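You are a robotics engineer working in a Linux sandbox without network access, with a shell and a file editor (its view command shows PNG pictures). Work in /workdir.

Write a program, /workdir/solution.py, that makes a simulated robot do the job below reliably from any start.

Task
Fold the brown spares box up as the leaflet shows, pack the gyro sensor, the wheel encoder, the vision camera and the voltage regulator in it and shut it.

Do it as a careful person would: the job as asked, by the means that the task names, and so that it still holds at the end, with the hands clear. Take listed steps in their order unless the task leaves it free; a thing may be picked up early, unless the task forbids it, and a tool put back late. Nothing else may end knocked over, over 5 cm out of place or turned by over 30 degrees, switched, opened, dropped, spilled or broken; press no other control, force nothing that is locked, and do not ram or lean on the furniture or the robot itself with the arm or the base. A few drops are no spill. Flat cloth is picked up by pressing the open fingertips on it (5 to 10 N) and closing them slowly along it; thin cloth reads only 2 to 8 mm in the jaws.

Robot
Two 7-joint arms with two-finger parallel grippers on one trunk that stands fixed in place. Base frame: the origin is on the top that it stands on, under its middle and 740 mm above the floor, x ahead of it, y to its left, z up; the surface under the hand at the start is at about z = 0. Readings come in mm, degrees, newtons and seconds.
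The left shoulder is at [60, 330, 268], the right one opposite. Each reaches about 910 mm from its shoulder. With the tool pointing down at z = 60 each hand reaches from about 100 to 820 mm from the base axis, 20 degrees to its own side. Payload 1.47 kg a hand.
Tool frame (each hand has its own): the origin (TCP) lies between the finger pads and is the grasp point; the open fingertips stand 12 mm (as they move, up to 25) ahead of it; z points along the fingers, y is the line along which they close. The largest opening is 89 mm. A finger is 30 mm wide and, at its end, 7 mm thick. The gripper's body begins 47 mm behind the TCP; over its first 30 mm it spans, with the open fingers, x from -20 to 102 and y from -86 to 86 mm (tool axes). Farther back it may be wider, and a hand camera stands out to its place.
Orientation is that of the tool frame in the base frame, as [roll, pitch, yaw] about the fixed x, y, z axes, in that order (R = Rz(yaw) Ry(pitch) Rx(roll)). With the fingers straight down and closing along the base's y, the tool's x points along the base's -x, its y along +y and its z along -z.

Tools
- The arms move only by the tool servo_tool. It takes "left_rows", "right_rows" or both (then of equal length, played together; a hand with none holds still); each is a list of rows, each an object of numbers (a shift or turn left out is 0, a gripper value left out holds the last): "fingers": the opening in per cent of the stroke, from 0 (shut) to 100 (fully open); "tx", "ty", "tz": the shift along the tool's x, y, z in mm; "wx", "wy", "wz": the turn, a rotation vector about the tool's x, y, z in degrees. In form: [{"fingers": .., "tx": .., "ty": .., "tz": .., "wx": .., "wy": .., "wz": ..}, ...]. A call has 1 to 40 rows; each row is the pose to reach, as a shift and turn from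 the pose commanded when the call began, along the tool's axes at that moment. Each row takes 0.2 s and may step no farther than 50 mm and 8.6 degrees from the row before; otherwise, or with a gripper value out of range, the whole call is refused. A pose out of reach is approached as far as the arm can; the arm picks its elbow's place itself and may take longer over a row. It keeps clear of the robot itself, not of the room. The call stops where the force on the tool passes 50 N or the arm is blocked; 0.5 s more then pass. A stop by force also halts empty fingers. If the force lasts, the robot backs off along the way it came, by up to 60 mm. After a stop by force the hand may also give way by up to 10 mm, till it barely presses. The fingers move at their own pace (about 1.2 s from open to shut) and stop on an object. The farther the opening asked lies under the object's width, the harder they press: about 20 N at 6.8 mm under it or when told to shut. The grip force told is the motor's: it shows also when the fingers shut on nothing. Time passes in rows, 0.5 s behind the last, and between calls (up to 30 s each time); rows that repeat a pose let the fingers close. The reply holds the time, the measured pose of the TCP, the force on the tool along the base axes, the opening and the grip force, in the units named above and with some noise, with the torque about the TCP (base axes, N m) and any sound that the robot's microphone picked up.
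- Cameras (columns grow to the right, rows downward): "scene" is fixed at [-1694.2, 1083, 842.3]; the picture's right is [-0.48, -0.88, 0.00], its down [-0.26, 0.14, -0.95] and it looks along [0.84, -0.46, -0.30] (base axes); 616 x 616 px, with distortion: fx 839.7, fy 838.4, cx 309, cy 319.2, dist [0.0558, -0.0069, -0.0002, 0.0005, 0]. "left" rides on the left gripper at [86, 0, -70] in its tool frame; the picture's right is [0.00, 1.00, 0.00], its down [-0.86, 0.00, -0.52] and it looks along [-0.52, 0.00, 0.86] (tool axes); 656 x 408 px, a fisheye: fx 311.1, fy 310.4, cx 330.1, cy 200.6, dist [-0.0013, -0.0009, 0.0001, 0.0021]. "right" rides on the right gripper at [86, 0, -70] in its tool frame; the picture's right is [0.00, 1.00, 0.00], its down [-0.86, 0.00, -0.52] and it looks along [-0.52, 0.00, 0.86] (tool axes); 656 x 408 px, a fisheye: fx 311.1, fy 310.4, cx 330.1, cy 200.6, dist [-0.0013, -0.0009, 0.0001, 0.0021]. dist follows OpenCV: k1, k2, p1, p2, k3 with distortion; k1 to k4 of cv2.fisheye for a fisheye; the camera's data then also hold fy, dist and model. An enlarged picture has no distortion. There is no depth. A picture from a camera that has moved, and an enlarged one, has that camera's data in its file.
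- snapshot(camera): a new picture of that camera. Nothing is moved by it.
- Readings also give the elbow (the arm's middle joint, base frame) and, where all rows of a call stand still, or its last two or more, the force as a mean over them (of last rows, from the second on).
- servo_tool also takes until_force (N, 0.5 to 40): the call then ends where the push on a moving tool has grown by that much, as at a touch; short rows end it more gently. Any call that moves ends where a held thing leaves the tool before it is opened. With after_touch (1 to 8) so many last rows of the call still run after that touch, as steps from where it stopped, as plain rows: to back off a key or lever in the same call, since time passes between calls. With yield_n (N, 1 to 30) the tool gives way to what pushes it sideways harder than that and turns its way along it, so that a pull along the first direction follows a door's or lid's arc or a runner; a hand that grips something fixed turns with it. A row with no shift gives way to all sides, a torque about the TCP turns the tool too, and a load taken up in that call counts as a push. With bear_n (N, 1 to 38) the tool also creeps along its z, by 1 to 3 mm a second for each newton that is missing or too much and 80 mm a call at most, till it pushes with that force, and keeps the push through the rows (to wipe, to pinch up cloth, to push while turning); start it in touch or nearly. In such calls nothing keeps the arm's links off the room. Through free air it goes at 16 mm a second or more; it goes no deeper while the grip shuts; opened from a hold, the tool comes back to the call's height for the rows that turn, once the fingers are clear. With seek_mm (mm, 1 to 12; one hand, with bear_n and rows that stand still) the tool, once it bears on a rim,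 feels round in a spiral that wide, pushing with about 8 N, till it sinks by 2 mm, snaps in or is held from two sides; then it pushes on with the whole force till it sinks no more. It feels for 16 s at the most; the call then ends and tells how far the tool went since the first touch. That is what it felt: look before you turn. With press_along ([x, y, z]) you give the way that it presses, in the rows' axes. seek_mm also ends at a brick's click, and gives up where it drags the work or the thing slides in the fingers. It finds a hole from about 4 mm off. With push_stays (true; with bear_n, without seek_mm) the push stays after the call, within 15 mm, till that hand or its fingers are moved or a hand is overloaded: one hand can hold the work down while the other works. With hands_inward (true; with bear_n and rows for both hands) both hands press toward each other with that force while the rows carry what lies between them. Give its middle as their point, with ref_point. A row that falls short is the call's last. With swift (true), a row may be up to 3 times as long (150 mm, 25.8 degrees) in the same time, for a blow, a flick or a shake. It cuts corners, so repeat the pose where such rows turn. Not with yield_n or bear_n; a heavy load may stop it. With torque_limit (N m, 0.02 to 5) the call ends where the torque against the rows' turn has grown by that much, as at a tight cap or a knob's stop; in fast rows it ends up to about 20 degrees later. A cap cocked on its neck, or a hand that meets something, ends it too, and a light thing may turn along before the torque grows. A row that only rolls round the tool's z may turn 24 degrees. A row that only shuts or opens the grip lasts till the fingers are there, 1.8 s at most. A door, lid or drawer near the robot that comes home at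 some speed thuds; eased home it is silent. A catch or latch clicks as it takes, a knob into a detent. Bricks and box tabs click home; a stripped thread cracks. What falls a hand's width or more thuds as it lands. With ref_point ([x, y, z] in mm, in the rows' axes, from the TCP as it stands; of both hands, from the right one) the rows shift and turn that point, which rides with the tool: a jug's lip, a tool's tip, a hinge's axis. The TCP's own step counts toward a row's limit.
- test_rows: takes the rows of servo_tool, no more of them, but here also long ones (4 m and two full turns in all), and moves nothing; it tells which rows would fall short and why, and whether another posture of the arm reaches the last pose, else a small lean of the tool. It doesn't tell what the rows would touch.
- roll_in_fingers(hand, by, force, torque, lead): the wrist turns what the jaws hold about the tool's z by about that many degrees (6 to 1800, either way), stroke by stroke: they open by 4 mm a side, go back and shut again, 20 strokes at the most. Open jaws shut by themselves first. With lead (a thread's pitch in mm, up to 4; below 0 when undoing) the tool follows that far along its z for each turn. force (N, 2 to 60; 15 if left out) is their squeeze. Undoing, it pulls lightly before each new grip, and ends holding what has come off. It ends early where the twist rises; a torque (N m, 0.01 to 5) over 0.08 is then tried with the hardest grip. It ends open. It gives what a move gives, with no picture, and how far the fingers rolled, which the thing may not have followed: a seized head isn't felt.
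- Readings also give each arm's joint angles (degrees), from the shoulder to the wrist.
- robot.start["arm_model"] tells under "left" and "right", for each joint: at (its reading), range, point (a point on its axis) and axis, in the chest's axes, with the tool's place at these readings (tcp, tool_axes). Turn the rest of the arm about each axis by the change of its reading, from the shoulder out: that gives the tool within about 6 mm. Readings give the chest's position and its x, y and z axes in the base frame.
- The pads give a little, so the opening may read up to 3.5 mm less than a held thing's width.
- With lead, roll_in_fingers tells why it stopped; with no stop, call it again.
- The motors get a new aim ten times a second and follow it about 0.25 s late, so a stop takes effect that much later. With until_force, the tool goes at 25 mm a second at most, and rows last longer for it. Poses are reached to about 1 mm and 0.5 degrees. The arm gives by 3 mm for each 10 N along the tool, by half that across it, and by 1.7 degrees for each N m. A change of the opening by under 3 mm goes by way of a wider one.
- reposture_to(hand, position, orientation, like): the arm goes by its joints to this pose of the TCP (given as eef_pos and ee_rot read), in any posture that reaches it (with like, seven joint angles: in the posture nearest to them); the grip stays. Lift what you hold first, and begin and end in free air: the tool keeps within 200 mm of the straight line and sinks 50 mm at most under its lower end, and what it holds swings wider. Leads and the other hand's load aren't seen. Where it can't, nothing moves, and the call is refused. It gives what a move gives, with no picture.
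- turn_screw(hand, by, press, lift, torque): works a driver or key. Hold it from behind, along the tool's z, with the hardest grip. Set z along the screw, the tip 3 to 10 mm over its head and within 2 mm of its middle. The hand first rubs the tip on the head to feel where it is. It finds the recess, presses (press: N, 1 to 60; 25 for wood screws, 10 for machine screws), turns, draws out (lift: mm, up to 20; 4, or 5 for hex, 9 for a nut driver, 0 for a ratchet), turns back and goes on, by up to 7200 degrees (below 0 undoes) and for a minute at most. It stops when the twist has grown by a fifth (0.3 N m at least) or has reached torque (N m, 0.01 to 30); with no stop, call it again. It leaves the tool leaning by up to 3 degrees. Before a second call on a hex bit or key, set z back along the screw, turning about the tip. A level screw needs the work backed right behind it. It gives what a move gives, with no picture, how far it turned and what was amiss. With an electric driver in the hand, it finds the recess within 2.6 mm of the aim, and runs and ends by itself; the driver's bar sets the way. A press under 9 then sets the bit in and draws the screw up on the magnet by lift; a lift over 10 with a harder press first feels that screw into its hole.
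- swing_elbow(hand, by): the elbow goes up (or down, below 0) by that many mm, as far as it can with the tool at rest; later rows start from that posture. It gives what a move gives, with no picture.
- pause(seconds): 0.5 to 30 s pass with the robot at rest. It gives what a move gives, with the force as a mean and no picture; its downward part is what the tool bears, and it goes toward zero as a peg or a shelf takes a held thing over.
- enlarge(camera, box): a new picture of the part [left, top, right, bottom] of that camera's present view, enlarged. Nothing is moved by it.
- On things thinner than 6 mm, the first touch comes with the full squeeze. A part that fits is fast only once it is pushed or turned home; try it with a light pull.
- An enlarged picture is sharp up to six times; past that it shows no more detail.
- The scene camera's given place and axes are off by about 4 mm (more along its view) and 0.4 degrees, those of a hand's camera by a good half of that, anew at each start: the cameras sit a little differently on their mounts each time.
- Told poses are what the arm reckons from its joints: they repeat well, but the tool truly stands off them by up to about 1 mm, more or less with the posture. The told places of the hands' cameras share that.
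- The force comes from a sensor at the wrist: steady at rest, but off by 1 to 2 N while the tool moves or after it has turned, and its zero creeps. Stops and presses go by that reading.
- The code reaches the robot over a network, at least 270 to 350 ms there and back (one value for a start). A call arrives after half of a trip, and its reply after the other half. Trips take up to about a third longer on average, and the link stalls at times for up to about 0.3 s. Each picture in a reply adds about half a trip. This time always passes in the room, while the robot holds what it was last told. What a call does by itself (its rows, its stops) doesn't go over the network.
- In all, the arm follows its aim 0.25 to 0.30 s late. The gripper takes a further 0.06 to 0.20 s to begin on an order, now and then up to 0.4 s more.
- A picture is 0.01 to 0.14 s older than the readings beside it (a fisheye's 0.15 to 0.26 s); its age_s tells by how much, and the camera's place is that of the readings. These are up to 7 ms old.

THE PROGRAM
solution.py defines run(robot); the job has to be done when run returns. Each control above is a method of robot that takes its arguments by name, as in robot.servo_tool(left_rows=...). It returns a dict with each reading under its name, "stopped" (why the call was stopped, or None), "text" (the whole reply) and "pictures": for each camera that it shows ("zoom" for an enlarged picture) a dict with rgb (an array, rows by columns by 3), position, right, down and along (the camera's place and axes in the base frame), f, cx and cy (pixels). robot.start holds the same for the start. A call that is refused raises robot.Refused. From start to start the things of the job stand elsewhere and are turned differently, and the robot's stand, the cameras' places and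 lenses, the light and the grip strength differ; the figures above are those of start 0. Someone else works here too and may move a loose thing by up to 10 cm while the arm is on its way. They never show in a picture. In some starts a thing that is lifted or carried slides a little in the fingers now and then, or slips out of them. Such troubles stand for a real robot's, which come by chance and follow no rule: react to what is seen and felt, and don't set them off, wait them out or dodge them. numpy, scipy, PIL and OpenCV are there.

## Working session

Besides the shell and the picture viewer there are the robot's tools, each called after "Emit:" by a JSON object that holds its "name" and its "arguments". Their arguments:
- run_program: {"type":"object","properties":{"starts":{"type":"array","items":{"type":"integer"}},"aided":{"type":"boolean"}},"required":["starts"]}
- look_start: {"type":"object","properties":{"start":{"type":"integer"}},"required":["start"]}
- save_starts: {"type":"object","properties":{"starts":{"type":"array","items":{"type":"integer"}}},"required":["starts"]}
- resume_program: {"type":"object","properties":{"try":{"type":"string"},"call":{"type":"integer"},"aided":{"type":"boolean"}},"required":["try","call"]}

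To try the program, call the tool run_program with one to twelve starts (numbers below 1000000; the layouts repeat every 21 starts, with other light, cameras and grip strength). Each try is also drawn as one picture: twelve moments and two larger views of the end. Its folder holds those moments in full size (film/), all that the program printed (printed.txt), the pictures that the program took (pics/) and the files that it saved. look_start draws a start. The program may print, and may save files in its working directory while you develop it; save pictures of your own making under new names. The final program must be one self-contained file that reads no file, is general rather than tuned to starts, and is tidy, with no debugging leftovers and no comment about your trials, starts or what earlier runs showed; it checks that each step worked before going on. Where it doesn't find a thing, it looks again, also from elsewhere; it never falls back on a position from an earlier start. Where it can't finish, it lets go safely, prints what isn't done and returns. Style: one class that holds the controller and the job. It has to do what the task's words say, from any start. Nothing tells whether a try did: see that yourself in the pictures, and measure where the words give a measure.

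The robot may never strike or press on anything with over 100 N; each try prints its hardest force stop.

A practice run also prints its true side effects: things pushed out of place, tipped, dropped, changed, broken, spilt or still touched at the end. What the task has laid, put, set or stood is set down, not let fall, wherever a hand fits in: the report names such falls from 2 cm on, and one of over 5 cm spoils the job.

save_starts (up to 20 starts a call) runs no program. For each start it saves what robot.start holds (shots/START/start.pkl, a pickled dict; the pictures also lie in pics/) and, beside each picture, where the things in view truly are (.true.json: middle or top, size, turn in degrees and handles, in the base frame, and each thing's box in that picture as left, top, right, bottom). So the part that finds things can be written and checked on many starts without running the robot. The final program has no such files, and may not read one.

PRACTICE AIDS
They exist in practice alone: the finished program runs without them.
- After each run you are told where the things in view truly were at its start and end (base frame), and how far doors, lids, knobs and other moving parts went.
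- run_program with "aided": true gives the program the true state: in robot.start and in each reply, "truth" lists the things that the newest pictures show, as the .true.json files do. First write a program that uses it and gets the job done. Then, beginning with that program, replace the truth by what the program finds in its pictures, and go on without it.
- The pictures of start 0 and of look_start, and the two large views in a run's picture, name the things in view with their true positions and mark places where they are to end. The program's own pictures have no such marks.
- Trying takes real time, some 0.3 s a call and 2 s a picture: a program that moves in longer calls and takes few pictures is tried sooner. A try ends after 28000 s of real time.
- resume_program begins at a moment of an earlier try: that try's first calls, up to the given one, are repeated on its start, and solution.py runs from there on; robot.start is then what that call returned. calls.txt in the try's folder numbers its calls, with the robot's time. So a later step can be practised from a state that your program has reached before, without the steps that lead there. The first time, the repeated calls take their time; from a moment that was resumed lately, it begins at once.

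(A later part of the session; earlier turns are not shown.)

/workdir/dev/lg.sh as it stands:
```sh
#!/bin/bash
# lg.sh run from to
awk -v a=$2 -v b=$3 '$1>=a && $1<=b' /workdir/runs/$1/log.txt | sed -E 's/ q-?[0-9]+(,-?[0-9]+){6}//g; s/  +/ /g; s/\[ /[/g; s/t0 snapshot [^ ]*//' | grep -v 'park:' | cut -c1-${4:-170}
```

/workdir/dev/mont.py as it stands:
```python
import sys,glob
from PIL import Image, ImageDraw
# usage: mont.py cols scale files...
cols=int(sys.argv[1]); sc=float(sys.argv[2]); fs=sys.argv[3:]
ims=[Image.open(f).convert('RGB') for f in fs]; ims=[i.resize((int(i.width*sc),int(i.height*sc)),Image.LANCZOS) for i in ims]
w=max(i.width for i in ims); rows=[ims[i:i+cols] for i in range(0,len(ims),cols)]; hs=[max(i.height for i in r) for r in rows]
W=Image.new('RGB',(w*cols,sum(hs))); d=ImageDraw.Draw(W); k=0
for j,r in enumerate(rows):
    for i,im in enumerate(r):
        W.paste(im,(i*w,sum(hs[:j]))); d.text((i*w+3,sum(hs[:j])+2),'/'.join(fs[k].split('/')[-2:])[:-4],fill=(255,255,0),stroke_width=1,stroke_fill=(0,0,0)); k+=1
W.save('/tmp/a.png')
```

Emit:
{"name": "run_program", "arguments": {"starts": [136,137,138,139,140,141,142,144], "aided": true}}

```text
start 136: the program ran to its end; ended at 1039 s after 407 calls; force stops 0; side effects: none; picture: runs/077_start136/film.png
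truly, at the start (base frame, mm): brown spares box middle [152.0, -159.0, 2.0], turned 178.0 degrees; gyro sensor middle [-3.0, 162.0, 17.0], turned -100.0 degrees; brown spares box inside top [152.0, -161.0, 3.0], turned 178.0 degrees; wheel encoder middle [69.0, 192.0, 17.0], turned -93.0 degrees; vision camera middle [141.0, 162.0, 18.0], turned -86.0 degrees; voltage regulator middle [213.0, 198.0, 17.0], turned -79.0 degrees; leaflet middle [441.0, -105.0, 133.0], turned -88.0 degrees; brown spares box left front ear middle [271.0, -55.0, 2.0], turned to -0.0 degrees (shut 90.0, open 0.0); brown spares box left side middle [268.0, -163.0, 2.0], turned to 0.0 degrees (shut 90.0, open 0.0); brown spares box left back ear middle [264.0, -267.0, 2.0], turned to 0.0 degrees (shut 90.0, open 0.0); brown spares box front wall middle [156.0, -54.0, 2.0], turned to -0.0 degrees (shut 90.0, open 0.0); brown spares box wall top middle [156.0, -27.0, 2.0], turned to -0.0 degrees (shut 90.0, open 0.0); brown spares box inner wall middle [157.0, -1.0, 2.0], turned to 0.0 degrees (shut 90.0, open 0.0); brown spares box back wall middle [149.0, -265.0, 2.0], turned to -0.0 degrees (shut 90.0, open 0.0); spares board middle [105.0, 180.0, 5.0], turned -90.0 degrees; brown spares box left lid wing middle [251.0, -371.0, 2.0], turned to 0.0 degrees (shut 90.0, open 0.0)
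truly, at the end (base frame, mm): brown spares box middle [199.0, -6.0, 2.0], turned -179.0 degrees; gyro sensor middle [237.0, -37.0, 11.0], turned -89.0 degrees; wheel encoder middle [160.0, -42.0, 11.0], turned -92.0 degrees; vision camera middle [238.0, 25.0, 12.0], turned -90.0 degrees; voltage regulator middle [159.0, 21.0, 11.0], turned 91.0 degrees; leaflet middle [442.0, -105.0, 133.0], turned -88.0 degrees; brown spares box left back ear middle [265.0, -83.0, 25.0], turned to 89.5 degrees (shut 90.0, open 0.0); brown spares box wall top middle [198.0, 73.0, 49.0], turned to 81.9 degrees (shut 90.0, open 0.0); brown spares box left front ear middle [261.0, 73.0, 25.0], turned to 89.6 degrees (shut 90.0, open 0.0); brown spares box back wall middle [200.0, -88.0, 25.0], turned to 87.3 degrees (shut 90.0, open 0.0); spares board middle [105.0, 180.0, 5.0], turned -90.0 degrees; brown spares box front wall middle [198.0, 76.0, 25.0], turned to 89.4 degrees (shut 90.0, open 0.0); brown spares box inner wall middle [198.0, 69.0, 26.0], turned to 97.1 degrees (shut 90.0, open 0.0); brown spares box lid flap middle [198.0, 65.0, 31.0], turned to 87.2 degrees (shut 90.0, open 0.0); brown spares box right back ear middle [134.0, -85.0, 25.0], turned to 89.5 degrees (shut 90.0, open 0.0); brown spares box lid middle [199.0, -13.0, 49.0], turned to 92.3 degrees (shut 90.0, open 0.0)
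truly, parts that move: brown spares box left front ear turns from 90 (shut) to 0 (open) degrees: -0 at the start, -30.4 to 164.2 on the way, 89.6 at the end; brown spares box left side turns from 90 (shut) to 0 (open) degrees: 0 at the start, 0 to 147.4 on the way, 89.1 at the end; brown spares box left back ear turns from 90 (shut) to 0 (open) degrees: 0 at the start, -30.3 to 168.5 on the way, 89.5 at the end; brown spares box front wall turns from 90 (shut) to 0 (open) degrees: -0 at the start, -0 to 90.6 on the way, 89.4 at the end; brown spares box wall top turns from 90 (shut) to 0 (open) degrees: -0 at the start, -0 to 97.2 on the way, 81.9 at the end; brown spares box inner wall turns from 90 (shut) to 0 (open) degrees: 0 at the start, 0 to 109 on the way, 97.1 at the end; brown spares box back wall turns from 90 (shut) to 0 (open) degrees: -0 at the start, -0.3 to 90.4 on the way, 87.3 at the end; brown spares box left lid wing turns from 90 (shut) to 0 (open) degrees: 0 at the start, 0 to 95.4 on the way, 88.4 at the end
The box is folded, packed and shut.

start 137: the program ran to its end; ended at 1943 s after 791 calls; force stops 0; side effects: none; picture: runs/077_start137/film.png
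truly, at the start (base frame, mm): brown spares box middle [114.0, -157.0, 2.0], turned 6.0 degrees; gyro sensor middle [203.0, -462.0, 17.0], turned 80.0 degrees; brown spares box inside top [113.0, -155.0, 3.0], turned 6.0 degrees; wheel encoder middle [131.0, -492.0, 17.0], turned 87.0 degrees; vision camera middle [59.0, -462.0, 18.0], turned 94.0 degrees; voltage regulator middle [-13.0, -498.0, 17.0], turned 101.0 degrees; brown spares box right back ear middle [218.0, -41.0, 2.0], turned to 0.0 degrees (shut 90.0, open 0.0); brown spares box right side middle [228.0, -145.0, 2.0], turned to 0.0 degrees (shut 90.0, open 0.0); brown spares box right lid wing middle [198.0, 61.0, 2.0], turned to 0.0 degrees (shut 90.0, open 0.0); brown spares box right front ear middle [239.0, -252.0, 2.0], turned to -0.0 degrees (shut 90.0, open 0.0); spares board middle [95.0, -480.0, 5.0], turned 90.0 degrees; brown spares box back wall middle [103.0, -52.0, 2.0], turned to -0.0 degrees (shut 90.0, open 0.0); brown spares box lid middle [93.0, 48.0, 2.0], turned to 0.0 degrees (shut 90.0, open 0.0)
truly, at the end (base frame, mm): brown spares box middle [217.0, 84.0, 2.0], turned 0.0 degrees; gyro sensor middle [258.0, 117.0, 11.0], turned 90.0 degrees; brown spares box inside top [217.0, 85.0, 3.0], turned 0.0 degrees; wheel encoder middle [131.0, -492.0, 17.0], turned 87.0 degrees; vision camera middle [59.0, -462.0, 18.0], turned 94.0 degrees; voltage regulator middle [-13.0, -498.0, 17.0], turned 101.0 degrees; brown spares box lid flap middle [217.0, 312.0, 140.0], turned to 66.8 degrees (shut 90.0, open 0.0); brown spares box right lid wing middle [304.0, 254.0, 83.0], turned to 88.9 degrees (shut 90.0, open 0.0); brown spares box lid middle [217.0, 265.0, 68.0], turned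 to 29.1 degrees (shut 90.0, open 0.0); brown spares box left lid wing middle [129.0, 255.0, 83.0], turned to 88.5 degrees (shut 90.0, open 0.0); brown spares box right back ear middle [282.0, 163.0, 25.0], turned to 88.4 degrees (shut 90.0, open 0.0); brown spares box back wall middle [217.0, 188.0, 8.0], turned to 15.7 degrees (shut 90.0, open 0.0); brown spares box left back ear middle [151.0, 162.0, 25.0], turned to 90.6 degrees (shut 90.0, open 0.0); brown spares box right side middle [308.0, 84.0, 25.0], turned to 88.9 degrees (shut 90.0, open 0.0); spares board middle [95.0, -480.0, 5.0], turned 90.0 degrees; brown spares box left side middle [125.0, 84.0, 25.0], turned to 88.9 degrees (shut 90.0, open 0.0)
truly, parts that move: brown spares box right back ear turns from 90 (shut) to 0 (open) degrees: 0 at the start, -30.6 to 165.6 on the way, 88.4 at the end; brown spares box right side turns from 90 (shut) to 0 (open) degrees: 0 at the start, 0 to 147.5 on the way, 88.9 at the end; brown spares box right lid wing turns from 90 (shut) to 0 (open) degrees: 0 at the start, 0 to 95.2 on the way, 88.9 at the end; brown spares box right front ear turns from 90 (shut) to 0 (open) degrees: -0 at the start, -30.6 to 165.5 on the way, 89.6 at the end; brown spares box back wall turns from 90 (shut) to 0 (open) degrees: -0 at the start, -0.2 to 41.5 on the way, 15.7 at the end; brown spares box lid turns from 90 (shut) to 0 (open) degrees: 0 at the start, -2 to 88.4 on the way, 29.1 at the end; brown spares box inner wall turns from 90 (shut) to 0 (open) degrees: 0 at the start, 0 to 106.9 on the way, 95.7 at the end; brown spares box wall top turns from 90 (shut) to 0 (open) degrees: -0 at the start, -0 to 97.5 on the way, 83.3 at the end
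  !! call 429 pack the wheel encoder: the wheel encoder did not get into the box [1272, 1143, 1101]
Could not pack the wheel encoder: the wheel encoder did not get into the box.
  !! call 549 pack the wheel encoder: the wheel encoder did not get into the box [1272, 1143, 1101]
Could not pack the wheel encoder: the wheel encoder did not get into the box.
  !! call 665 pack the wheel encoder: the wheel encoder did not get into the box [1272, 1143, 1101]
Could not pack the wheel encoder: the wheel encoder did not get into the box.
  !! call 785 pack the wheel encoder: the wheel encoder did not get into the box [1272, 1143, 1101]
Could not pack the wheel encoder: the wheel encoder did not get into the box.
Not done: pack the wheel encoder; pack the vision camera; pack the voltage regulator; shut the lid; press the lid home.

start 138: the program ran to its end; ended at 1035 s after 409 calls; force stops 0; side effects: none; picture: runs/077_start138/film.png
truly, at the start (base frame, mm): brown spares box middle [110.0, -162.0, 2.0], turned 179.0 degrees; gyro sensor middle [-3.0, 162.0, 17.0], turned -100.0 degrees; brown spares box inside top [110.0, -164.0, 3.0], turned 179.0 degrees; wheel encoder middle [69.0, 192.0, 17.0], turned -93.0 degrees; vision camera middle [141.0, 162.0, 18.0], turned -86.0 degrees; voltage regulator middle [213.0, 198.0, 17.0], turned -79.0 degrees; leaflet middle [457.0, -196.0, 133.0], turned -86.0 degrees; brown spares box left front ear middle [227.0, -57.0, 2.0], turned to -0.0 degrees (shut 90.0, open 0.0); brown spares box left side middle [225.0, -164.0, 2.0], turned to 0.0 degrees (shut 90.0, open 0.0)
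truly, at the end (base frame, mm): brown spares box middle [200.0, -6.0, 2.0], turned -179.0 degrees; gyro sensor middle [239.0, -39.0, 11.0], turned -89.0 degrees; wheel encoder middle [157.0, -42.0, 11.0], turned -97.0 degrees; vision camera middle [239.0, 23.0, 12.0], turned -90.0 degrees; voltage regulator middle [159.0, 23.0, 11.0], turned 90.0 degrees; leaflet middle [457.0, -196.0, 133.0], turned -86.0 degrees; brown spares box left back ear middle [266.0, -83.0, 25.0], turned to 89.5 degrees (shut 90.0, open 0.0); brown spares box wall top middle [199.0, 73.0, 49.0], turned to 81.4 degrees (shut 90.0, open 0.0); brown spares box left front ear middle [262.0, 74.0, 25.0], turned to 89.6 degrees (shut 90.0, open 0.0); brown spares box back wall middle [201.0, -88.0, 25.0], turned to 87.3 degrees (shut 90.0, open 0.0); spares board middle [105.0, 180.0, 5.0], turned -90.0 degrees; brown spares box front wall middle [199.0, 76.0, 25.0], turned to 89.4 degrees (shut 90.0, open 0.0); brown spares box inner wall middle [199.0, 69.0, 26.0], turned to 97.7 degrees (shut 90.0, open 0.0); brown spares box lid flap middle [199.0, 65.0, 30.0], turned to 87.1 degrees (shut 90.0, open 0.0); brown spares box right back ear middle [135.0, -85.0, 25.0], turned to 89.5 degrees (shut 90.0, open 0.0); brown spares box lid middle [200.0, -13.0, 49.0], turned to 92.4 degrees (shut 90.0, open 0.0)
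truly, parts that move: brown spares box left front ear turns from 90 (shut) to 0 (open) degrees: -0 at the start, -35.4 to 164.2 on the way, 89.6 at the end; brown spares box left side turns from 90 (shut) to 0 (open) degrees: 0 at the start, 0 to 148.6 on the way, 89.1 at the end; brown spares box left lid wing turns from 90 (shut) to 0 (open) degrees: 0 at the start, 0 to 94.9 on the way, 88.6 at the end; brown spares box left back ear turns from 90 (shut) to 0 (open) degrees: 0 at the start, -35.4 to 165.1 on the way, 89.5 at the end; brown spares box lid turns from 90 (shut) to 0 (open) degrees: 0 at the start, -2.4 to 92.4 on the way, 92.4 at the end; brown spares box back wall turns from 90 (shut) to 0 (open) degrees: -0 at the start, -0.4 to 87.8 on the way, 87.3 at the end; brown spares box lid flap turns from 90 (shut) to 0 (open) degrees: 0 at the start, -29 to 118.1 on the way, 87.1 at the end; brown spares box front wall turns from 90 (shut) to 0 (open) degrees: -0 at the start, -0 to 90.6 on the way, 89.4 at the end
The box is folded, packed and shut.

start 139: the program ran to its end; ended at 1078 s after 416 calls; force stops 0; side effects: none; picture: runs/077_start139/film.png
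truly, at the start (base frame, mm): brown spares box middle [52.0, -155.0, 2.0], turned -173.0 degrees; gyro sensor middle [-3.0, 162.0, 17.0], turned -100.0 degrees; brown spares box inside top [52.0, -156.0, 3.0], turned -173.0 degrees; wheel encoder middle [69.0, 192.0, 17.0], turned -93.0 degrees; vision camera middle [141.0, 162.0, 18.0], turned -86.0 degrees; voltage regulator middle [213.0, 198.0, 17.0], turned -79.0 degrees; leaflet middle [458.0, -80.0, 133.0], turned -83.0 degrees; brown spares box left front ear middle [154.0, -35.0, 2.0], turned to -0.0 degrees (shut 90.0, open 0.0); brown spares box left side middle [166.0, -141.0, 2.0], turned to 0.0 degrees (shut 90.0, open 0.0)
truly, at the end (base frame, mm): brown spares box middle [198.0, -5.0, 2.0], turned -179.0 degrees; gyro sensor middle [238.0, -38.0, 11.0], turned -89.0 degrees; wheel encoder middle [159.0, -41.0, 11.0], turned -92.0 degrees; vision camera middle [237.0, 23.0, 12.0], turned -89.0 degrees; voltage regulator middle [159.0, 23.0, 11.0], turned 91.0 degrees; leaflet middle [458.0, -80.0, 133.0], turned -83.0 degrees; brown spares box left back ear middle [264.0, -83.0, 25.0], turned to 89.5 degrees (shut 90.0, open 0.0); brown spares box wall top middle [197.0, 73.0, 49.0], turned to 81.6 degrees (shut 90.0, open 0.0); brown spares box left front ear middle [260.0, 74.0, 25.0], turned to 89.6 degrees (shut 90.0, open 0.0); brown spares box back wall middle [199.0, -88.0, 25.0], turned to 87.3 degrees (shut 90.0, open 0.0); spares board middle [105.0, 180.0, 5.0], turned -90.0 degrees; brown spares box front wall middle [197.0, 77.0, 25.0], turned to 89.4 degrees (shut 90.0, open 0.0); brown spares box inner wall middle [197.0, 70.0, 26.0], turned to 97.4 degrees (shut 90.0, open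 0.0); brown spares box lid flap middle [197.0, 65.0, 30.0], turned to 87.1 degrees (shut 90.0, open 0.0); brown spares box right back ear middle [134.0, -84.0, 25.0], turned to 89.5 degrees (shut 90.0, open 0.0); brown spares box lid middle [198.0, -12.0, 49.0], turned to 92.5 degrees (shut 90.0, open 0.0)
truly, parts that move: brown spares box left front ear turns from 90 (shut) to 0 (open) degrees: -0 at the start, -32.2 to 167.6 on the way, 89.6 at the end; brown spares box left side turns from 90 (shut) to 0 (open) degrees: 0 at the start, 0 to 147.8 on the way, 89.2 at the end; brown spares box left lid wing turns from 90 (shut) to 0 (open) degrees: 0 at the start, 0 to 95 on the way, 88.9 at the end; brown spares box left back ear turns from 90 (shut) to 0 (open) degrees: 0 at the start, -32.1 to 167.2 on the way, 89.5 at the end; brown spares box lid turns from 90 (shut) to 0 (open) degrees: 0 at the start, -2.5 to 92.5 on the way, 92.5 at the end; brown spares box lid flap turns from 90 (shut) to 0 (open) degrees: 0 at the start, -28.5 to 117.4 on the way, 87.1 at the end; brown spares box back wall turns from 90 (shut) to 0 (open) degrees: -0 at the start, -0.2 to 90.3 on the way, 87.3 at the end; brown spares box right lid wing turns from 90 (shut) to 0 (open) degrees: 0 at the start, 0 to 95.2 on the way, 88.2 at the end
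The box is folded, packed and shut.

start 140: the program ran to its end; ended at 1108 s after 436 calls; force stops 1, the hardest at 50 N; side effects: none; picture: runs/077_start140/film.png
truly, at the start (base frame, mm): brown spares box middle [78.0, -153.0, 2.0], turned -171.0 degrees; gyro sensor middle [-3.0, 162.0, 17.0], turned -100.0 degrees; brown spares box inside top [78.0, -154.0, 3.0], turned -171.0 degrees; wheel encoder middle [69.0, 192.0, 17.0], turned -93.0 degrees; vision camera middle [141.0, 162.0, 18.0], turned -86.0 degrees; voltage regulator middle [213.0, 198.0, 17.0], turned -79.0 degrees; leaflet middle [478.0, -93.0, 133.0], turned -81.0 degrees; brown spares box left front ear middle [175.0, -29.0, 2.0], turned to -0.0 degrees (shut 90.0, open 0.0); brown spares box left side middle [192.0, -135.0, 2.0], turned to 0.0 degrees (shut 90.0, open 0.0); brown spares box left back ear middle [207.0, -239.0, 2.0], turned to 0.0 degrees (shut 90.0, open 0.0)
truly, at the end (base frame, mm): brown spares box middle [200.0, -5.0, 2.0], turned -179.0 degrees; gyro sensor middle [240.0, -37.0, 11.0], turned -89.0 degrees; wheel encoder middle [161.0, -41.0, 11.0], turned -92.0 degrees; vision camera middle [238.0, 23.0, 12.0], turned -89.0 degrees; voltage regulator middle [159.0, 19.0, 11.0], turned 90.0 degrees; leaflet middle [478.0, -93.0, 133.0], turned -81.0 degrees; brown spares box left back ear middle [266.0, -83.0, 25.0], turned to 89.5 degrees (shut 90.0, open 0.0); brown spares box wall top middle [199.0, 74.0, 49.0], turned to 82.3 degrees (shut 90.0, open 0.0); brown spares box left front ear middle [262.0, 74.0, 25.0], turned to 89.6 degrees (shut 90.0, open 0.0); brown spares box back wall middle [201.0, -88.0, 25.0],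 turned to 87.3 degrees (shut 90.0, open 0.0); spares board middle [105.0, 180.0, 5.0], turned -90.0 degrees; brown spares box front wall middle [199.0, 77.0, 25.0], turned to 89.4 degrees (shut 90.0, open 0.0); brown spares box inner wall middle [199.0, 70.0, 26.0], turned to 96.8 degrees (shut 90.0, open 0.0); brown spares box lid flap middle [199.0, 65.0, 30.0], turned to 87.1 degrees (shut 90.0, open 0.0); brown spares box right back ear middle [136.0, -84.0, 25.0], turned to 89.5 degrees (shut 90.0, open 0.0); brown spares box lid middle [200.0, -12.0, 49.0], turned to 92.5 degrees (shut 90.0, open 0.0)
truly, parts that move: brown spares box left front ear turns from 90 (shut) to 0 (open) degrees: -0 at the start, -33.9 to 164.6 on the way, 89.6 at the end; brown spares box left side turns from 90 (shut) to 0 (open) degrees: 0 at the start, 0 to 148.4 on the way, 89.2 at the end; brown spares box left back ear turns from 90 (shut) to 0 (open) degrees: 0 at the start, -33.9 to 167.8 on the way, 89.5 at the end; brown spares box left lid wing turns from 90 (shut) to 0 (open) degrees: 0 at the start, -0.1 to 94.7 on the way, 89.1 at the end; brown spares box lid turns from 90 (shut) to 0 (open) degrees: 0 at the start, -2.5 to 92.5 on the way, 92.5 at the end; brown spares box lid flap turns from 90 (shut) to 0 (open) degrees: 0 at the start, -28.1 to 117.5 on the way, 87.1 at the end; brown spares box back wall turns from 90 (shut) to 0 (open) degrees: -0 at the start, -0.2 to 90.1 on the way, 87.3 at the end; brown spares box right lid wing turns from 90 (shut) to 0 (open) degrees: 0 at the start, -0.2 to 95.1 on the way, 88.1 at the end
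  !! call 138 fold the near front ear in: stopped in row 19 (right hand): the force on the tool passed its limit at 50 N (the readings are from after the stop); the commanded pose is now the m [1272, 1133, 738, 210, 203, 154]
Could not fold the near front ear in: stopped in row 19 (right hand): the force on the tool passed its limit at 50 N (the readings are from after the stop); the commanded pose is now the measured one.
The box is folded, packed and shut.

start 141: the program ran to its end; ended at 1052 s after 409 calls; force stops 0; side effects: none; picture: runs/077_start141/film.png
truly, at the start (base frame, mm): brown spares box middle [133.0, -161.0, 2.0], turned -179.0 degrees; gyro sensor middle [-3.0, 162.0, 17.0], turned -100.0 degrees; brown spares box inside top [133.0, -163.0, 3.0], turned -179.0 degrees; wheel encoder middle [69.0, 192.0, 17.0], turned -93.0 degrees; vision camera middle [141.0, 162.0, 18.0], turned -86.0 degrees; voltage regulator middle [213.0, 198.0, 17.0], turned -79.0 degrees; leaflet middle [487.0, -117.0, 133.0], turned -99.0 degrees; brown spares box left front ear middle [246.0, -52.0, 2.0], turned to -0.0 degrees (shut 90.0, open 0.0); brown spares box left side middle [248.0, -159.0, 2.0], turned to 0.0 degrees (shut 90.0, open 0.0); spares board middle [105.0, 180.0, 5.0], turned -90.0 degrees; brown spares box left back ear middle [250.0, -264.0, 2.0], turned to 0.0 degrees (shut 90.0, open 0.0)
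truly, at the end (base frame, mm): brown spares box middle [197.0, -5.0, 2.0], turned -179.0 degrees; gyro sensor middle [236.0, -38.0, 11.0], turned -89.0 degrees; brown spares box inside top [197.0, -6.0, 3.0], turned -179.0 degrees; wheel encoder middle [158.0, -41.0, 11.0], turned -98.0 degrees; vision camera middle [237.0, 23.0, 12.0], turned -90.0 degrees; voltage regulator middle [159.0, 23.0, 11.0], turned 91.0 degrees; leaflet middle [487.0, -117.0, 133.0], turned -99.0 degrees; brown spares box left back ear middle [263.0, -83.0, 25.0], turned to 89.5 degrees (shut 90.0, open 0.0); brown spares box wall top middle [196.0, 74.0, 49.0], turned to 80.8 degrees (shut 90.0, open 0.0); brown spares box left front ear middle [259.0, 74.0, 25.0], turned to 89.6 degrees (shut 90.0, open 0.0); brown spares box back wall middle [198.0, -87.0, 25.0], turned to 87.3 degrees (shut 90.0, open 0.0); spares board middle [105.0, 180.0, 5.0], turned -90.0 degrees; brown spares box front wall middle [196.0, 77.0, 25.0], turned to 89.5 degrees (shut 90.0, open 0.0); brown spares box inner wall middle [196.0, 70.0, 27.0], turned to 98.3 degrees (shut 90.0, open 0.0); brown spares box lid flap middle [196.0, 65.0, 30.0], turned to 87.0 degrees (shut 90.0, open 0.0); brown spares box right back ear middle [132.0, -84.0, 25.0], turned to 89.5 degrees (shut 90.0, open 0.0)
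truly, parts that move: brown spares box left front ear turns from 90 (shut) to 0 (open) degrees: -0 at the start, -29.5 to 166.6 on the way, 89.6 at the end; brown spares box left side turns from 90 (shut) to 0 (open) degrees: 0 at the start, 0 to 147.3 on the way, 89.2 at the end; brown spares box left back ear turns from 90 (shut) to 0 (open) degrees: 0 at the start, -29.5 to 170.8 on the way, 89.5 at the end; brown spares box left lid wing turns from 90 (shut) to 0 (open) degrees: 0 at the start, 0 to 95.1 on the way, 88.7 at the end; brown spares box lid turns from 90 (shut) to 0 (open) degrees: 0 at the start, -2.1 to 92.6 on the way, 92.6 at the end; brown spares box back wall turns from 90 (shut) to 0 (open) degrees: -0 at the start, -0.2 to 89.9 on the way, 87.3 at the end; brown spares box lid flap turns from 90 (shut) to 0 (open) degrees: 0 at the start, -28 to 118.6 on the way, 87 at the end; brown spares box right back ear turns from 90 (shut) to 0 (open) degrees: 0 at the start, -32.7 to 170.3 on the way, 89.5 at the end
The box is folded, packed and shut.

start 142: the program ran to its end; ended at 1021 s after 409 calls; force stops 0; side effects: none; picture: runs/077_start142/film.png
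truly, at the start (base frame, mm): brown spares box middle [165.0, -144.0, 2.0], turned -167.0 degrees; gyro sensor middle [47.0, 162.0, 17.0], turned -100.0 degrees; brown spares box inside top [165.0, -145.0, 3.0], turned -167.0 degrees; wheel encoder middle [119.0, 193.0, 17.0], turned -93.0 degrees; vision camera middle [191.0, 162.0, 18.0], turned -86.0 degrees; voltage regulator middle [263.0, 198.0, 17.0], turned -79.0 degrees; leaflet middle [527.0, -123.0, 133.0], turned -82.0 degrees; brown spares box left front ear middle [253.0, -13.0, 2.0], turned to -0.0 degrees (shut 90.0, open 0.0); brown spares box left side middle [277.0, -118.0, 2.0], turned to 0.0 degrees (shut 90.0, open 0.0); brown spares box left back ear middle [301.0, -220.0, 2.0], turned to 0.0 degrees (shut 90.0, open 0.0); spares board middle [155.0, 180.0, 5.0], turned -90.0 degrees
truly, at the end (base frame, mm): brown spares box middle [200.0, -4.0, 2.0], turned -179.0 degrees; gyro sensor middle [240.0, -35.0, 11.0], turned -89.0 degrees; wheel encoder middle [162.0, -41.0, 11.0], turned -87.0 degrees; vision camera middle [238.0, 26.0, 12.0], turned 91.0 degrees; voltage regulator middle [161.0, 20.0, 11.0], turned 91.0 degrees; spares board middle [155.0, 180.0, 5.0], turned -90.0 degrees; leaflet middle [527.0, -123.0, 133.0], turned -82.0 degrees; brown spares box left back ear middle [267.0, -81.0, 25.0], turned to 89.5 degrees (shut 90.0, open 0.0); brown spares box wall top middle [199.0, 74.0, 49.0], turned to 82.1 degrees (shut 90.0, open 0.0); brown spares box left front ear middle [261.0, 75.0, 25.0], turned to 89.6 degrees (shut 90.0, open 0.0); brown spares box back wall middle [201.0, -87.0, 25.0], turned to 87.3 degrees (shut 90.0, open 0.0); brown spares box front wall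 middle [198.0, 78.0, 25.0], turned to 89.4 degrees (shut 90.0, open 0.0); brown spares box inner wall middle [199.0, 71.0, 26.0], turned to 97.0 degrees (shut 90.0, open 0.0); brown spares box lid flap middle [199.0, 66.0, 30.0], turned to 87.0 degrees (shut 90.0, open 0.0); brown spares box right back ear middle [136.0, -84.0, 25.0], turned to 89.5 degrees (shut 90.0, open 0.0); brown spares box lid middle [200.0, -11.0, 49.0], turned to 92.6 degrees (shut 90.0, open 0.0)
truly, parts that move: brown spares box left front ear turns from 90 (shut) to 0 (open) degrees: -0 at the start, -33.6 to 165.9 on the way, 89.6 at the end; brown spares box left side turns from 90 (shut) to 0 (open) degrees: 0 at the start, 0 to 148.2 on the way, 89.2 at the end; brown spares box left back ear turns from 90 (shut) to 0 (open) degrees: 0 at the start, -33.5 to 167.1 on the way, 89.5 at the end; brown spares box left lid wing turns from 90 (shut) to 0 (open) degrees: 0 at the start, 0 to 95.2 on the way, 88.4 at the end; brown spares box lid turns from 90 (shut) to 0 (open) degrees: 0 at the start, -2.3 to 92.6 on the way, 92.6 at the end; brown spares box lid flap turns from 90 (shut) to 0 (open) degrees: 0 at the start, -26.9 to 118.1 on the way, 87 at the end; brown spares box back wall turns from 90 (shut) to 0 (open) degrees: -0 at the start, -0.2 to 89.9 on the way, 87.3 at the end; brown spares box right lid wing turns from 90 (shut) to 0 (open) degrees: 0 at the start, 0 to 95.1 on the way, 88.8 at the end
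The box is folded, packed and shut.

start 144: the program ran to its end; ended at 1093 s after 441 calls; force stops 0; side effects: none; picture: runs/077_start144/film.png
truly, at the start (base frame, mm): brown spares box middle [163.0, -158.0, 2.0], turned 179.0 degrees; gyro sensor middle [-3.0, 162.0, 17.0], turned -100.0 degrees; brown spares box inside top [163.0, -159.0, 3.0], turned 179.0 degrees; wheel encoder middle [69.0, 193.0, 17.0], turned -93.0 degrees; vision camera middle [141.0, 162.0, 18.0], turned -86.0 degrees; voltage regulator middle [213.0, 198.0, 17.0], turned -79.0 degrees; leaflet middle [453.0, -194.0, 133.0], turned -91.0 degrees; brown spares box left front ear middle [280.0, -53.0, 2.0], turned to -0.0 degrees (shut 90.0, open 0.0); brown spares box left side middle [278.0, -160.0, 2.0], turned to 0.0 degrees (shut 90.0, open 0.0); brown spares box inner wall middle [166.0, 1.0, 2.0], turned to 0.0 degrees (shut 90.0, open 0.0); brown spares box wall top middle [166.0, -26.0, 2.0], turned to -0.0 degrees (shut 90.0, open 0.0); brown spares box front wall middle [165.0, -52.0, 2.0], turned to -0.0 degrees (shut 90.0, open 0.0); brown spares box left back ear middle [276.0, -265.0, 2.0], turned to 0.0 degrees (shut 90.0, open 0.0)
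truly, at the end (base frame, mm): brown spares box middle [198.0, -5.0, 2.0], turned -180.0 degrees; gyro sensor middle [239.0, -39.0, 11.0], turned -89.0 degrees; wheel encoder middle [162.0, -42.0, 11.0], turned -77.0 degrees; vision camera middle [239.0, 30.0, 12.0], turned -90.0 degrees; voltage regulator middle [160.0, 36.0, 11.0], turned 91.0 degrees; leaflet middle [453.0, -194.0, 133.0], turned -91.0 degrees; brown spares box left back ear middle [264.0, -83.0, 25.0], turned to 89.5 degrees (shut 90.0, open 0.0); brown spares box wall top middle [198.0, 73.0, 49.0], turned to 83.2 degrees (shut 90.0, open 0.0); brown spares box left front ear middle [260.0, 74.0, 25.0], turned to 89.6 degrees (shut 90.0, open 0.0); brown spares box back wall middle [199.0, -88.0, 25.0], turned to 87.3 degrees (shut 90.0, open 0.0); spares board middle [105.0, 180.0, 5.0], turned -90.0 degrees; brown spares box front wall middle [198.0, 77.0, 25.0], turned to 89.4 degrees (shut 90.0, open 0.0); brown spares box inner wall middle [198.0, 69.0, 26.0], turned to 95.9 degrees (shut 90.0, open 0.0); brown spares box right back ear middle [134.0, -84.0, 25.0], turned to 89.5 degrees (shut 90.0, open 0.0); brown spares box lid middle [198.0, -12.0, 49.0], turned to 92.5 degrees (shut 90.0, open 0.0); brown spares box left lid wing middle [286.0, -9.0, 31.0], turned to 88.9 degrees (shut 90.0, open 0.0)
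truly, parts that move: brown spares box left front ear turns from 90 (shut) to 0 (open) degrees: -0 at the start, -32 to 165.5 on the way, 89.6 at the end; brown spares box left side turns from 90 (shut) to 0 (open) degrees: 0 at the start, 0 to 148 on the way, 89.1 at the end; brown spares box inner wall turns from 90 (shut) to 0 (open) degrees: 0 at the start, 0 to 106.9 on the way, 95.9 at the end; brown spares box wall top turns from 90 (shut) to 0 (open) degrees: -0 at the start, -0 to 98.1 on the way, 83.2 at the end; brown spares box front wall turns from 90 (shut) to 0 (open) degrees: -0 at the start, -0 to 90.6 on the way, 89.4 at the end; brown spares box left back ear turns from 90 (shut) to 0 (open) degrees: 0 at the start, -32 to 170.8 on the way, 89.5 at the end; brown spares box left lid wing turns from 90 (shut) to 0 (open) degrees: 0 at the start, 0 to 95.2 on the way, 88.9 at the end; brown spares box lid turns from 90 (shut) to 0 (open) degrees: 0 at the start, -2.4 to 92.5 on the way, 92.5 at the end
The box is folded, packed and shut.
```

```bash
cd /workdir; cat runs/077_start137/steps.txt | tail -3 | cut -c1-150; dev/lg.sh 077_start137 326 372 170
```

```text
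12 fold the flap: call 293 t788 e1.3 box [207.  -5.   2.] y0 t0 BW=16 LF=67 RLW=89
13 make room to pack: call 299 t798 e1.0 box [217.  84.   2.] y0 t0 L=29 LLW=88
14 ck the gyro sensor: call 325 t855 e3.0 box [217.  84.   2.] y0 t0 
326 t0 test_rows reachable:988/choose_grip:1022/carry_part:1041/pack:1094 ['every row is in reach']
327 t858 carry_part:1044/pack:1094 r [38.4 30.1 224.4] F[-0.1 0.3 0.2] w88.9 g0
328 t865 carry_part:1045/pack:1094 r [-89.6 -580.1 61.6] F[-0.2 0.1 -0.2] w88.9 g0
329  right box [217. 84. 2.] y0 t0
329 PART whee m6.1 [1.9 -3.2 0. 23. ]
330 t871 carry_part:1051/pack:1094 r [-85.5 -242.5 63.9] F[-0. 0.2 0.3] w88.9 g0
331 t873 rise:220/pack:1096 r [-84.9 -242.3 110.7] F[0.1 0.2 0. ] w88.9 g0
332 t876 search_part:1105/pack:1098 r [38. 30.8 223.4] F[0.5 0.2 0.6] w88.9 g0
333  right box [217. 84. 2.] y0 t0
333 PART gyro m2.1 [0.1 -1.3 0. -0.2]
334 t880 search_part:1114/pack:1098 r [-30.7 -194.3 245. ] F[0.2 0.3 0.2] w88.9 g0
335  right box [217. 84. 2.] y0 t0
336 t883 search_part:1116/pack:1098 r [20.9 -235. 245.4] F[0.2 0.4 0.2] w88.9 g0
337 t886 search_part:1114/pack:1098 r [93.5 -410.8 245. ] F[-0. 0.8 0.3] w88.9 g0
338  right box [217. 84. 2.] y0 t0
338 PART gyro m4.2 [-1.2 0.6 0. -2.5]
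338 PART whee m2.1 [-1.7 -7.8 0. 128. ]
338 PART visi m2.2 [-0.7 -1.8 0. 0.8]
339 t889 search_part:1116/pack:1098 r [21.8 -234.1 244.3] F[0.3 0.4 0.4] w88.9 g0
340 t0 test_rows reachable:988/choose_grip:1022/carry_part:1041/pack:1094 ['every row is in reach']
341 t891 carry_part:1044/pack:1094 r [21.8 -234.2 244.3] F[0.3 0.1 0.2] w88.9 g0
342 t897 carry_part:1045/pack:1094 r [-87. -580.1 60.9] F[0.3 0.4 0.5] w88.9 g0
343  right box [217. 84. 2.] y0 t0
343 PART whee m4.1 [-0.2 -2.4 0. -7. ]
344 t902 carry_part:1051/pack:1094 r [-18.8 -287.6 61. ] F[0.6 0.3 0.4] w88.9 g0
345 t904 rise:220/pack:1096 r [-19.1 -288.4 110.1] F[0.3 0.2 0.1] w88.9 g0
346 t907 search_part:1105/pack:1098 r [38.5 30.8 223. ] F[-0. 0.2 0.3] w88.9 g0
347  right box [217. 84. 2.] y0 t0
347 PART gyro m2.2 [0.7 -1.1 0. -0.1]
348 t911 search_part:1114/pack:1098 r [-32.1 -194.5 243.9] F[0.1 -0.1 0.1] w88.9 g0
349  right box [217. 84. 2.] y0 t0
350 t914 search_part:1116/pack:1098 r [21. -234.6 245.6] F[0.3 0.4 0. ] w88.9 g0
351 t917 search_part:1114/pack:1098 r [94.5 -410.3 244.4] F[0.1 0.2 0.3] w88.9 g0
352  right box [217. 84. 2.] y0 t0
352 PART gyro m4.4 [-0.8 -0.5 0. -2.4]
352 PART whee m2.2 [-0.7 -8.2 0. 128. ]
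352 PART visi m1.8 [-0.5 -1.9 0. -1.1]
353 t920 search_part:1116/pack:1098 r [21. -234. 245.2] F[0.6 0.5 0.3] w88.9 g0
354 t0 test_rows reachable:988/choose_grip:1022/carry_part:1041/pack:1094 ['every row is in reach']
355 t922 carry_part:1044/pack:1094 r [21. -234.1 245.2] F[0.4 0.2 0.2] w88.9 g0
356 t928 carry_part:1045/pack:1094 r [-83.2 -581.8 60.3] F[0.1 0.6 0.3] w88.9 g0
357  right box [217. 84. 2.] y0 t0
357 PART whee m3.5 [0.3 -2.3 0. -7. ]
358 t933 carry_part:1051/pack:1094 r [-19.9 -286.8 61.1] F[0.5 -0.1 0.1] w88.9 g0
359 t934 rise:220/pack:1096 r [-19.8 -287.1 109.7] F[0.4 0.4 0.1] w88.9 g0
360 t938 search_part:1105/pack:1098 r [38.3 30.6 224.5] F[0.2 0.2 0.1] w88.9 g0
361  right box [217. 84. 2.] y0 t0
361 PART gyro m0.9 [0.2 -1.4 0. 0.9]
362 t942 search_part:1114/pack:1098 r [-31.6 -194.9 245.8] F[0.2 0. 0.1] w88.9 g0
363  right box [217. 84. 2.] y0 t0
364 t944 search_part:1116/pack:1098 r [20.9 -234.8 244.9] F[0.5 0.7 0.3] w88.9 g0
365 t947 search_part:1114/pack:1098 r [93.9 -411.2 245.7] F[0.2 0.5 -0.1] w88.9 g0
366  right box [217. 84. 2.] y0 t0
366 PART gyro m2.6 [-1.4 -0.6 0. 0.8]
366 PART whee m4.5 [-3.2 -9.4 0. 123. ]
366 PART visi m1.4 [-1. -1.9 0. -1.5]
367 t951 search_part:1116/pack:1098 r [20.8 -233.8 243.9] F[0.5 0. 0.1] w88.9 g0
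368 t0 test_rows reachable:988/choose_grip:1022/carry_part:1041/pack:1094 ['every row is in reach']
369 t952 carry_part:1044/pack:1094 r [20.9 -233.8 244.1] F[0.6 -0.1 0.1] w88.9 g0
370 t958 carry_part:1045/pack:1094 r [-88. -583.1 62.6] F[0.4 0.3 0.4] w88.9 g0
371  right box [217. 84. 2.] y0 t0
371 PART whee m3.8 [0.6 -1.9 0. -7. ]
372 t964 carry_part:1051/pack:1094 r [-20.2 -284.4 62. ] F[0.4 0.1 0.1] w88.9 g0
```

```bash
cd /workdir; awk '$1>=118 && $1<=146' runs/077_start140/log.txt | sed -E 's/  +/ /g; s/\[ /[/g' | cut -c1-230
```

```text
118 t296 fold_ear:736 r [74.2 164.7 85.6] F[0. -1.6 -0.6] w0.0 g22 q-31,-49,44,167,36,64,49
119 t298 press:575/fold_ear:737 r [75.2 164.5 6.1] F[-0.1 -1.6 -0.7] w0.0 g22 q-25,-23,44,172,31,34,57
120 t300 press:578/fold_ear:737 r [75. 165.3 2.3] F[-0.9 0.1 6.3] w0.0 g21 q-25,-22,45,172,31,32,58
121 t302 press:580/fold_ear:737 r [75. 165.3 2. ] F[0.4 0. 18.3] w0.0 g21 q-25,-22,44,173,32,31,58
122 t309 fold_ear:738 l [55.8 -44.4 8.4] F[-0.7 0. -0.5] w22.0 g0 q45,18,17,130,-8,33,-19
123 t311 fold_ear:740 l [34.9 -110. 8. ] F[-0.4 0.3 -0.3] w27.9 g0 q42,8,19,145,-3,27,-25
124 t312 rise:220/fold_ear:741 l [34.3 -109.5 75.7] F[-0.3 0.3 -0.4] w27.9 g0 q41,-2,21,143,3,40,-30
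125 t314 rise:220/park:269/fold_ear:746 r [70.3 165.5 100.4] F[0.3 -1.9 -0.8] w0.0 g22 q-21,-47,32,167,26,63,57
126 t318 park:274/fold_ear:746 r [101.9 201.7 274.9] F[0.2 -2.1 -0.6] w0.0 g22 q-8,-47,5,143,4,84,-4
127 t321 inspect:458/fold_ear:748 l [40.1 30.7 174. ] F[-0.5 0.3 -0.7] w88.9 g0 q48,12,22,107,-5,61,73
128 t0 snapshot picture:319/inspect:459/fold_ear:748 left box [202. -127. 2.] y180 t0 LS=80 LFE=88
128 FIT met 0.89 err [-1.2 -0.8 0.3] 
128 GAUGE far front ear 89
129 t0 snapshot scene box [202. -127. 2.] y180 t0
130 t328 pinch:588/pinch_side:595/fold_ear:734 l [-89.5 -45.4 84.7] F[-0.3 0.3 -0.3] w31.7 g0 q47,1,33,137,6,43,-13
131 t0 snapshot picture:319/locate:445/pinch:589/pinch_side:595/fold_ear:734 left box [202. -127. 2.] y180 t0
131 FIT met 0.96 err [0.1 -0.7 0.3] 
132 t333 pinch:591/pinch_side:595/fold_ear:734 l [-89.7 -44.7 27. ] F[-0.1 0.4 -0.4] w2.9 g24 q48,10,31,138,-1,33,-9
133 t335 slide_box:606/fold_ear:735 l [-89.2 -44.8 27.2] F[-0.3 0.3 -0.4] w2.9 g24 q47,12,30,136,-2,34,-10
134 t338 fold_ear:736 r [75.1 164.7 85.1] F[0.3 -1.2 -0.8] w0.0 g22 q-22,-38,31,166,23,55,57
135 t340 press:575/fold_ear:737 r [74.1 164.2 6.3] F[0.5 -1.5 -0.7] w0.0 g22 q-25,-18,38,170,24,31,59
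136 t342 press:578/fold_ear:737 r [74.8 164.4 2.4] F[-1.4 0.6 6.2] w0.0 g22 q-26,-17,39,170,23,30,60
137 t344 press:580/fold_ear:737 r [74.8 164.4 2.1] F[-0.2 -1.4 17.2] w0.0 g21 q-25,-17,39,170,24,29,60
138 t348 fold_ear:738 l [-35.1 -109.1 6. ] F[-0.5 -0.1 -0.5] w21.6 g0 q45,7,24,147,-8,26,-13 STOP stopped in row 19 (right hand): the force on the tool passed its limit at 50 N (the readin ['stops so far: 1, the hardest at 50 N']
138 TROUBLE stopped in row 19 (right hand): the force on the tool passed its limit at 50 N (the readings are from after the stop); the commanded pose is now the measured one
139 t351 withdraw:1163/stand_clear:1166 l [-36. -108.3 60.9] F[-0.5 0.2 -0.5] w35.6 g0 q44,-2,26,145,0,36,-20 r [79.5 165.9 57.8] F[0.2 -1.7 -0.9] w0.0 g22 q-22,-31,33,167,24,46,58 ['stops so far: 1, the hardest at 50 N']
140 t353 stand_clear:1168 l [-36.6 -109. 124.8] F[-0.2 0.2 -0.6] w35.6 g0 q45,-11,25,142,5,49,-24 r [78.6 165.5 122.2] F[0.1 -1.2 -0.8] w0.0 g22 q-21,-43,28,162,20,63,58 ['stops so far: 1, the hardest at 50 N']
141 t354 rise:220/park:269/stand_clear:1171 r [78.6 165.6 121.9] F[0. -1.6 -1.1] w0.0 g22 q-21,-42,28,162,20,63,58 ['stops so far: 1, the hardest at 50 N']
142 t357 park:274/stand_clear:1171 r [84.5 191.6 274.3] F[0.3 -1.7 -0.7] w0.0 g22 q-7,-47,4,143,3,84,-4 ['stops so far: 1, the hardest at 50 N']
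143 t359 rise:220/park:269/stand_clear:1171 l [-36.4 -108.6 124.7] F[-0.3 0.3 -0.3] w35.6 g0 q45,-11,25,141,5,49,-24 ['stops so far: 1, the hardest at 50 N']
144 t362 park:274/stand_clear:1171 l [85.3 -467.6 276.5] F[-0.6 0.5 -0.4] w35.6 g0 q6,-47,-4,142,-3,84,4 ['stops so far: 1, the hardest at 50 N']
145 t0 snapshot picture:319/find_box:482/find_again:1176 left box [238. -153. 2.] y177 t0
146 t0 snapshot picture:319/find_box:482/find_again:1176 right box [238. -153. 2.] y177 t0
146 FIT met 0.87 err [0.2 0.3 -0. ] 
```

```bash
cd /workdir/runs/077_start137; python3 ../../dev/mont.py 2 1 v329.png v338.png v343.png $(ls v3[012]*.png | tail -4 | head -1); grep -h 'PART whee' ../07[23]*/log.txt ../077_start1{36,38,39,40,41,42,44}/log.txt | sed -E 's/ +/ /g; s/PART whee//' | tr '\n' ';' | cut -c1-4500
```

```text
297  m5.7 [ -0.9 4.6 0. 373. ];299  m2.6 [ -0.9 3.8 0. 368. ];317  m7.2 [ 0.2 4.7 0. 368. ];322  m3.0 [ -1.6 6.9 0. 363. ];335  m4.0 [ -1.1 2.2 0. 377. ];353  m4.0 [ -0.7 2.5 0. 377. ];371  m4.1 [ -0.1 3.1 0. 377. ];313  m4.9 [ 1.1 -2.3 0. -17. ];327  m6.4 [ 0. -3.9 0. -17. ];351  m4.8 [ 1.4 -0.8 0. 3. ];364  m4.2 [ 0.1 2.4 0. 377. ];382  m4.1 [ 0.4 1.9 0. 377. ];385  m4.3 [ -0.1 2. 0. 377. ];413  m3.6 [ 0.1 2.2 0. 377. ];299  m6.1 [ 2.4 5.3 0. 368. ];301  m1.8 [ 1.2 1.7 0. 378. ];319  m5.6 [ 0.5 3.2 0. 378. ];324  m5.6 [ -0.1 3.6 0. 363. ];337  m3.3 [ 0.7 3. 0. 383. ];355  m3.4 [ -0.2 2.9 0. 383. ];373  m3.2 [ 1. 3.2 0. 378. ];297  m3.9 [ 2. 2.9 0. 368. ];314  m4.5 [ 2. 4. 0. 368.];319  m2.6 [ 0.1 5.6 0. 358. ];332  m3.4 [ 0.1 2. 0. 378. ];350  m3.2 [ 0.5 2.3 0. 378. ];368  m4.4 [ 0.9 3. 0. 378. ];298  m5.8 [ 1.5 2. 0. 378. ];300  m2.2 [ 0. 4. 0. 373.];318  m6.4 [ 1. 2.4 0. 383. ];323  m4.3 [ -2.7 6.6 0. 363. ];336  m2.8 [ -1.2 1.4 0. 383. ];354  m2.5 [ -0.6 1.3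 0. 378. ];372  m3.8 [ -1. 1.3 0. 378. ];301  m7.1 [ 0.7 3.7 0. 373. ];303  m2.7 [ -3.1 4.9 0. 373. ];321  m5.5 [ -0.5 2.2 0. 383. ];326  m5.3 [ -3. 7.5 0. 368. ];339  m4.1 [ -1.1 2.2 0. 378. ];357  m4.1 [ -1.5 2.9 0. 383. ];374  m4.1 [ -1.4 2.6 0. 383. ];308  m6.3 [ 0.2 4. 0. 378. ];310  m2.9 [ 0.6 3.5 0. 373. ];328  m8.5 [ 0.4 4.4 0. 378. ];333  m4.8 [ -1.3 5.3 0. 363. ];346  m4.4 [ 1.3 3.1 0. 382. ];364  m3.3 [ 1.1 2.8 0. 382. ];382  m4.4 [ 0.6 2.2 0. 382. ];327  m7.9 [ -1.8 3.4 0. 378. ];329  m2.0 [ -0.8 4.2 0. 373. ];347  m6.9 [ -1.7 4.6 0. 373. ];352  m4.4 [ -1.4 6.6 0. 363. ];365  m4.1 [ -0.5 2.7 0. 382. ];383  m4.2 [ -0.5 2.8 0. 382. ];401  m3.5 [ -0.9 3.2 0. 382. ];301  m6.0 [ 2.9 2.1 0. 378. ];303  m3.0 [ 1.9 3. 0. 373. ];321  m7.9 [ 2.7 5. 0. 373. ];326  m4.7 [ -0.9 5.2 0. 368. ];339  m4.2 [ 1.2 1.9 0. 379. ];357  m4.1 [ 2.2 2.3 0. 379. ];375  m4.1 [ 1.8 2.6 0. 379. ];299  m6.2 [ 0.7 5.1 0. 368. ];316  m7.3 [ -0.2 1.7 0. 373. ];319  m7.2 [ -0.4 1.5 0. 373. ];321  m2.1 [ -0.8 3.4 0. 368. ];326  m2.7 [ -0.9 6.3 0. 358. ];339  m3.7 [ -1.8 2.8 0. 378. ];357  m4.0 [ -1.8 3. 0. 383. ];375  m5.4 [ -1.3 3.6 0. 378. ];310  m6.5 [ 0.6 4.2 0. 373. ];312  m1.2 [ 0.7 2.6 0. 373. ];330  m6.4 [ 1.5 4.8 0. 368. ];335  m4.4 [ -0.5 4.2 0. 363. ];346  m4.9 [ 1.8 1.4 0. 378. ];350  m1.6 [ 0.7 4.8 0. 343. ];354  m3.4 [ 2.3 2.1 0. 378. ];358  m2.0 [ 1.2 4.9 0. 348. ];371  m3.5 [ 0.3 3.2 0. 377. ];389  m3.4 [ 0.8 3.1 0. 377. ];407  m4.7 [ 0.8 4.4 0. 377. ];
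```

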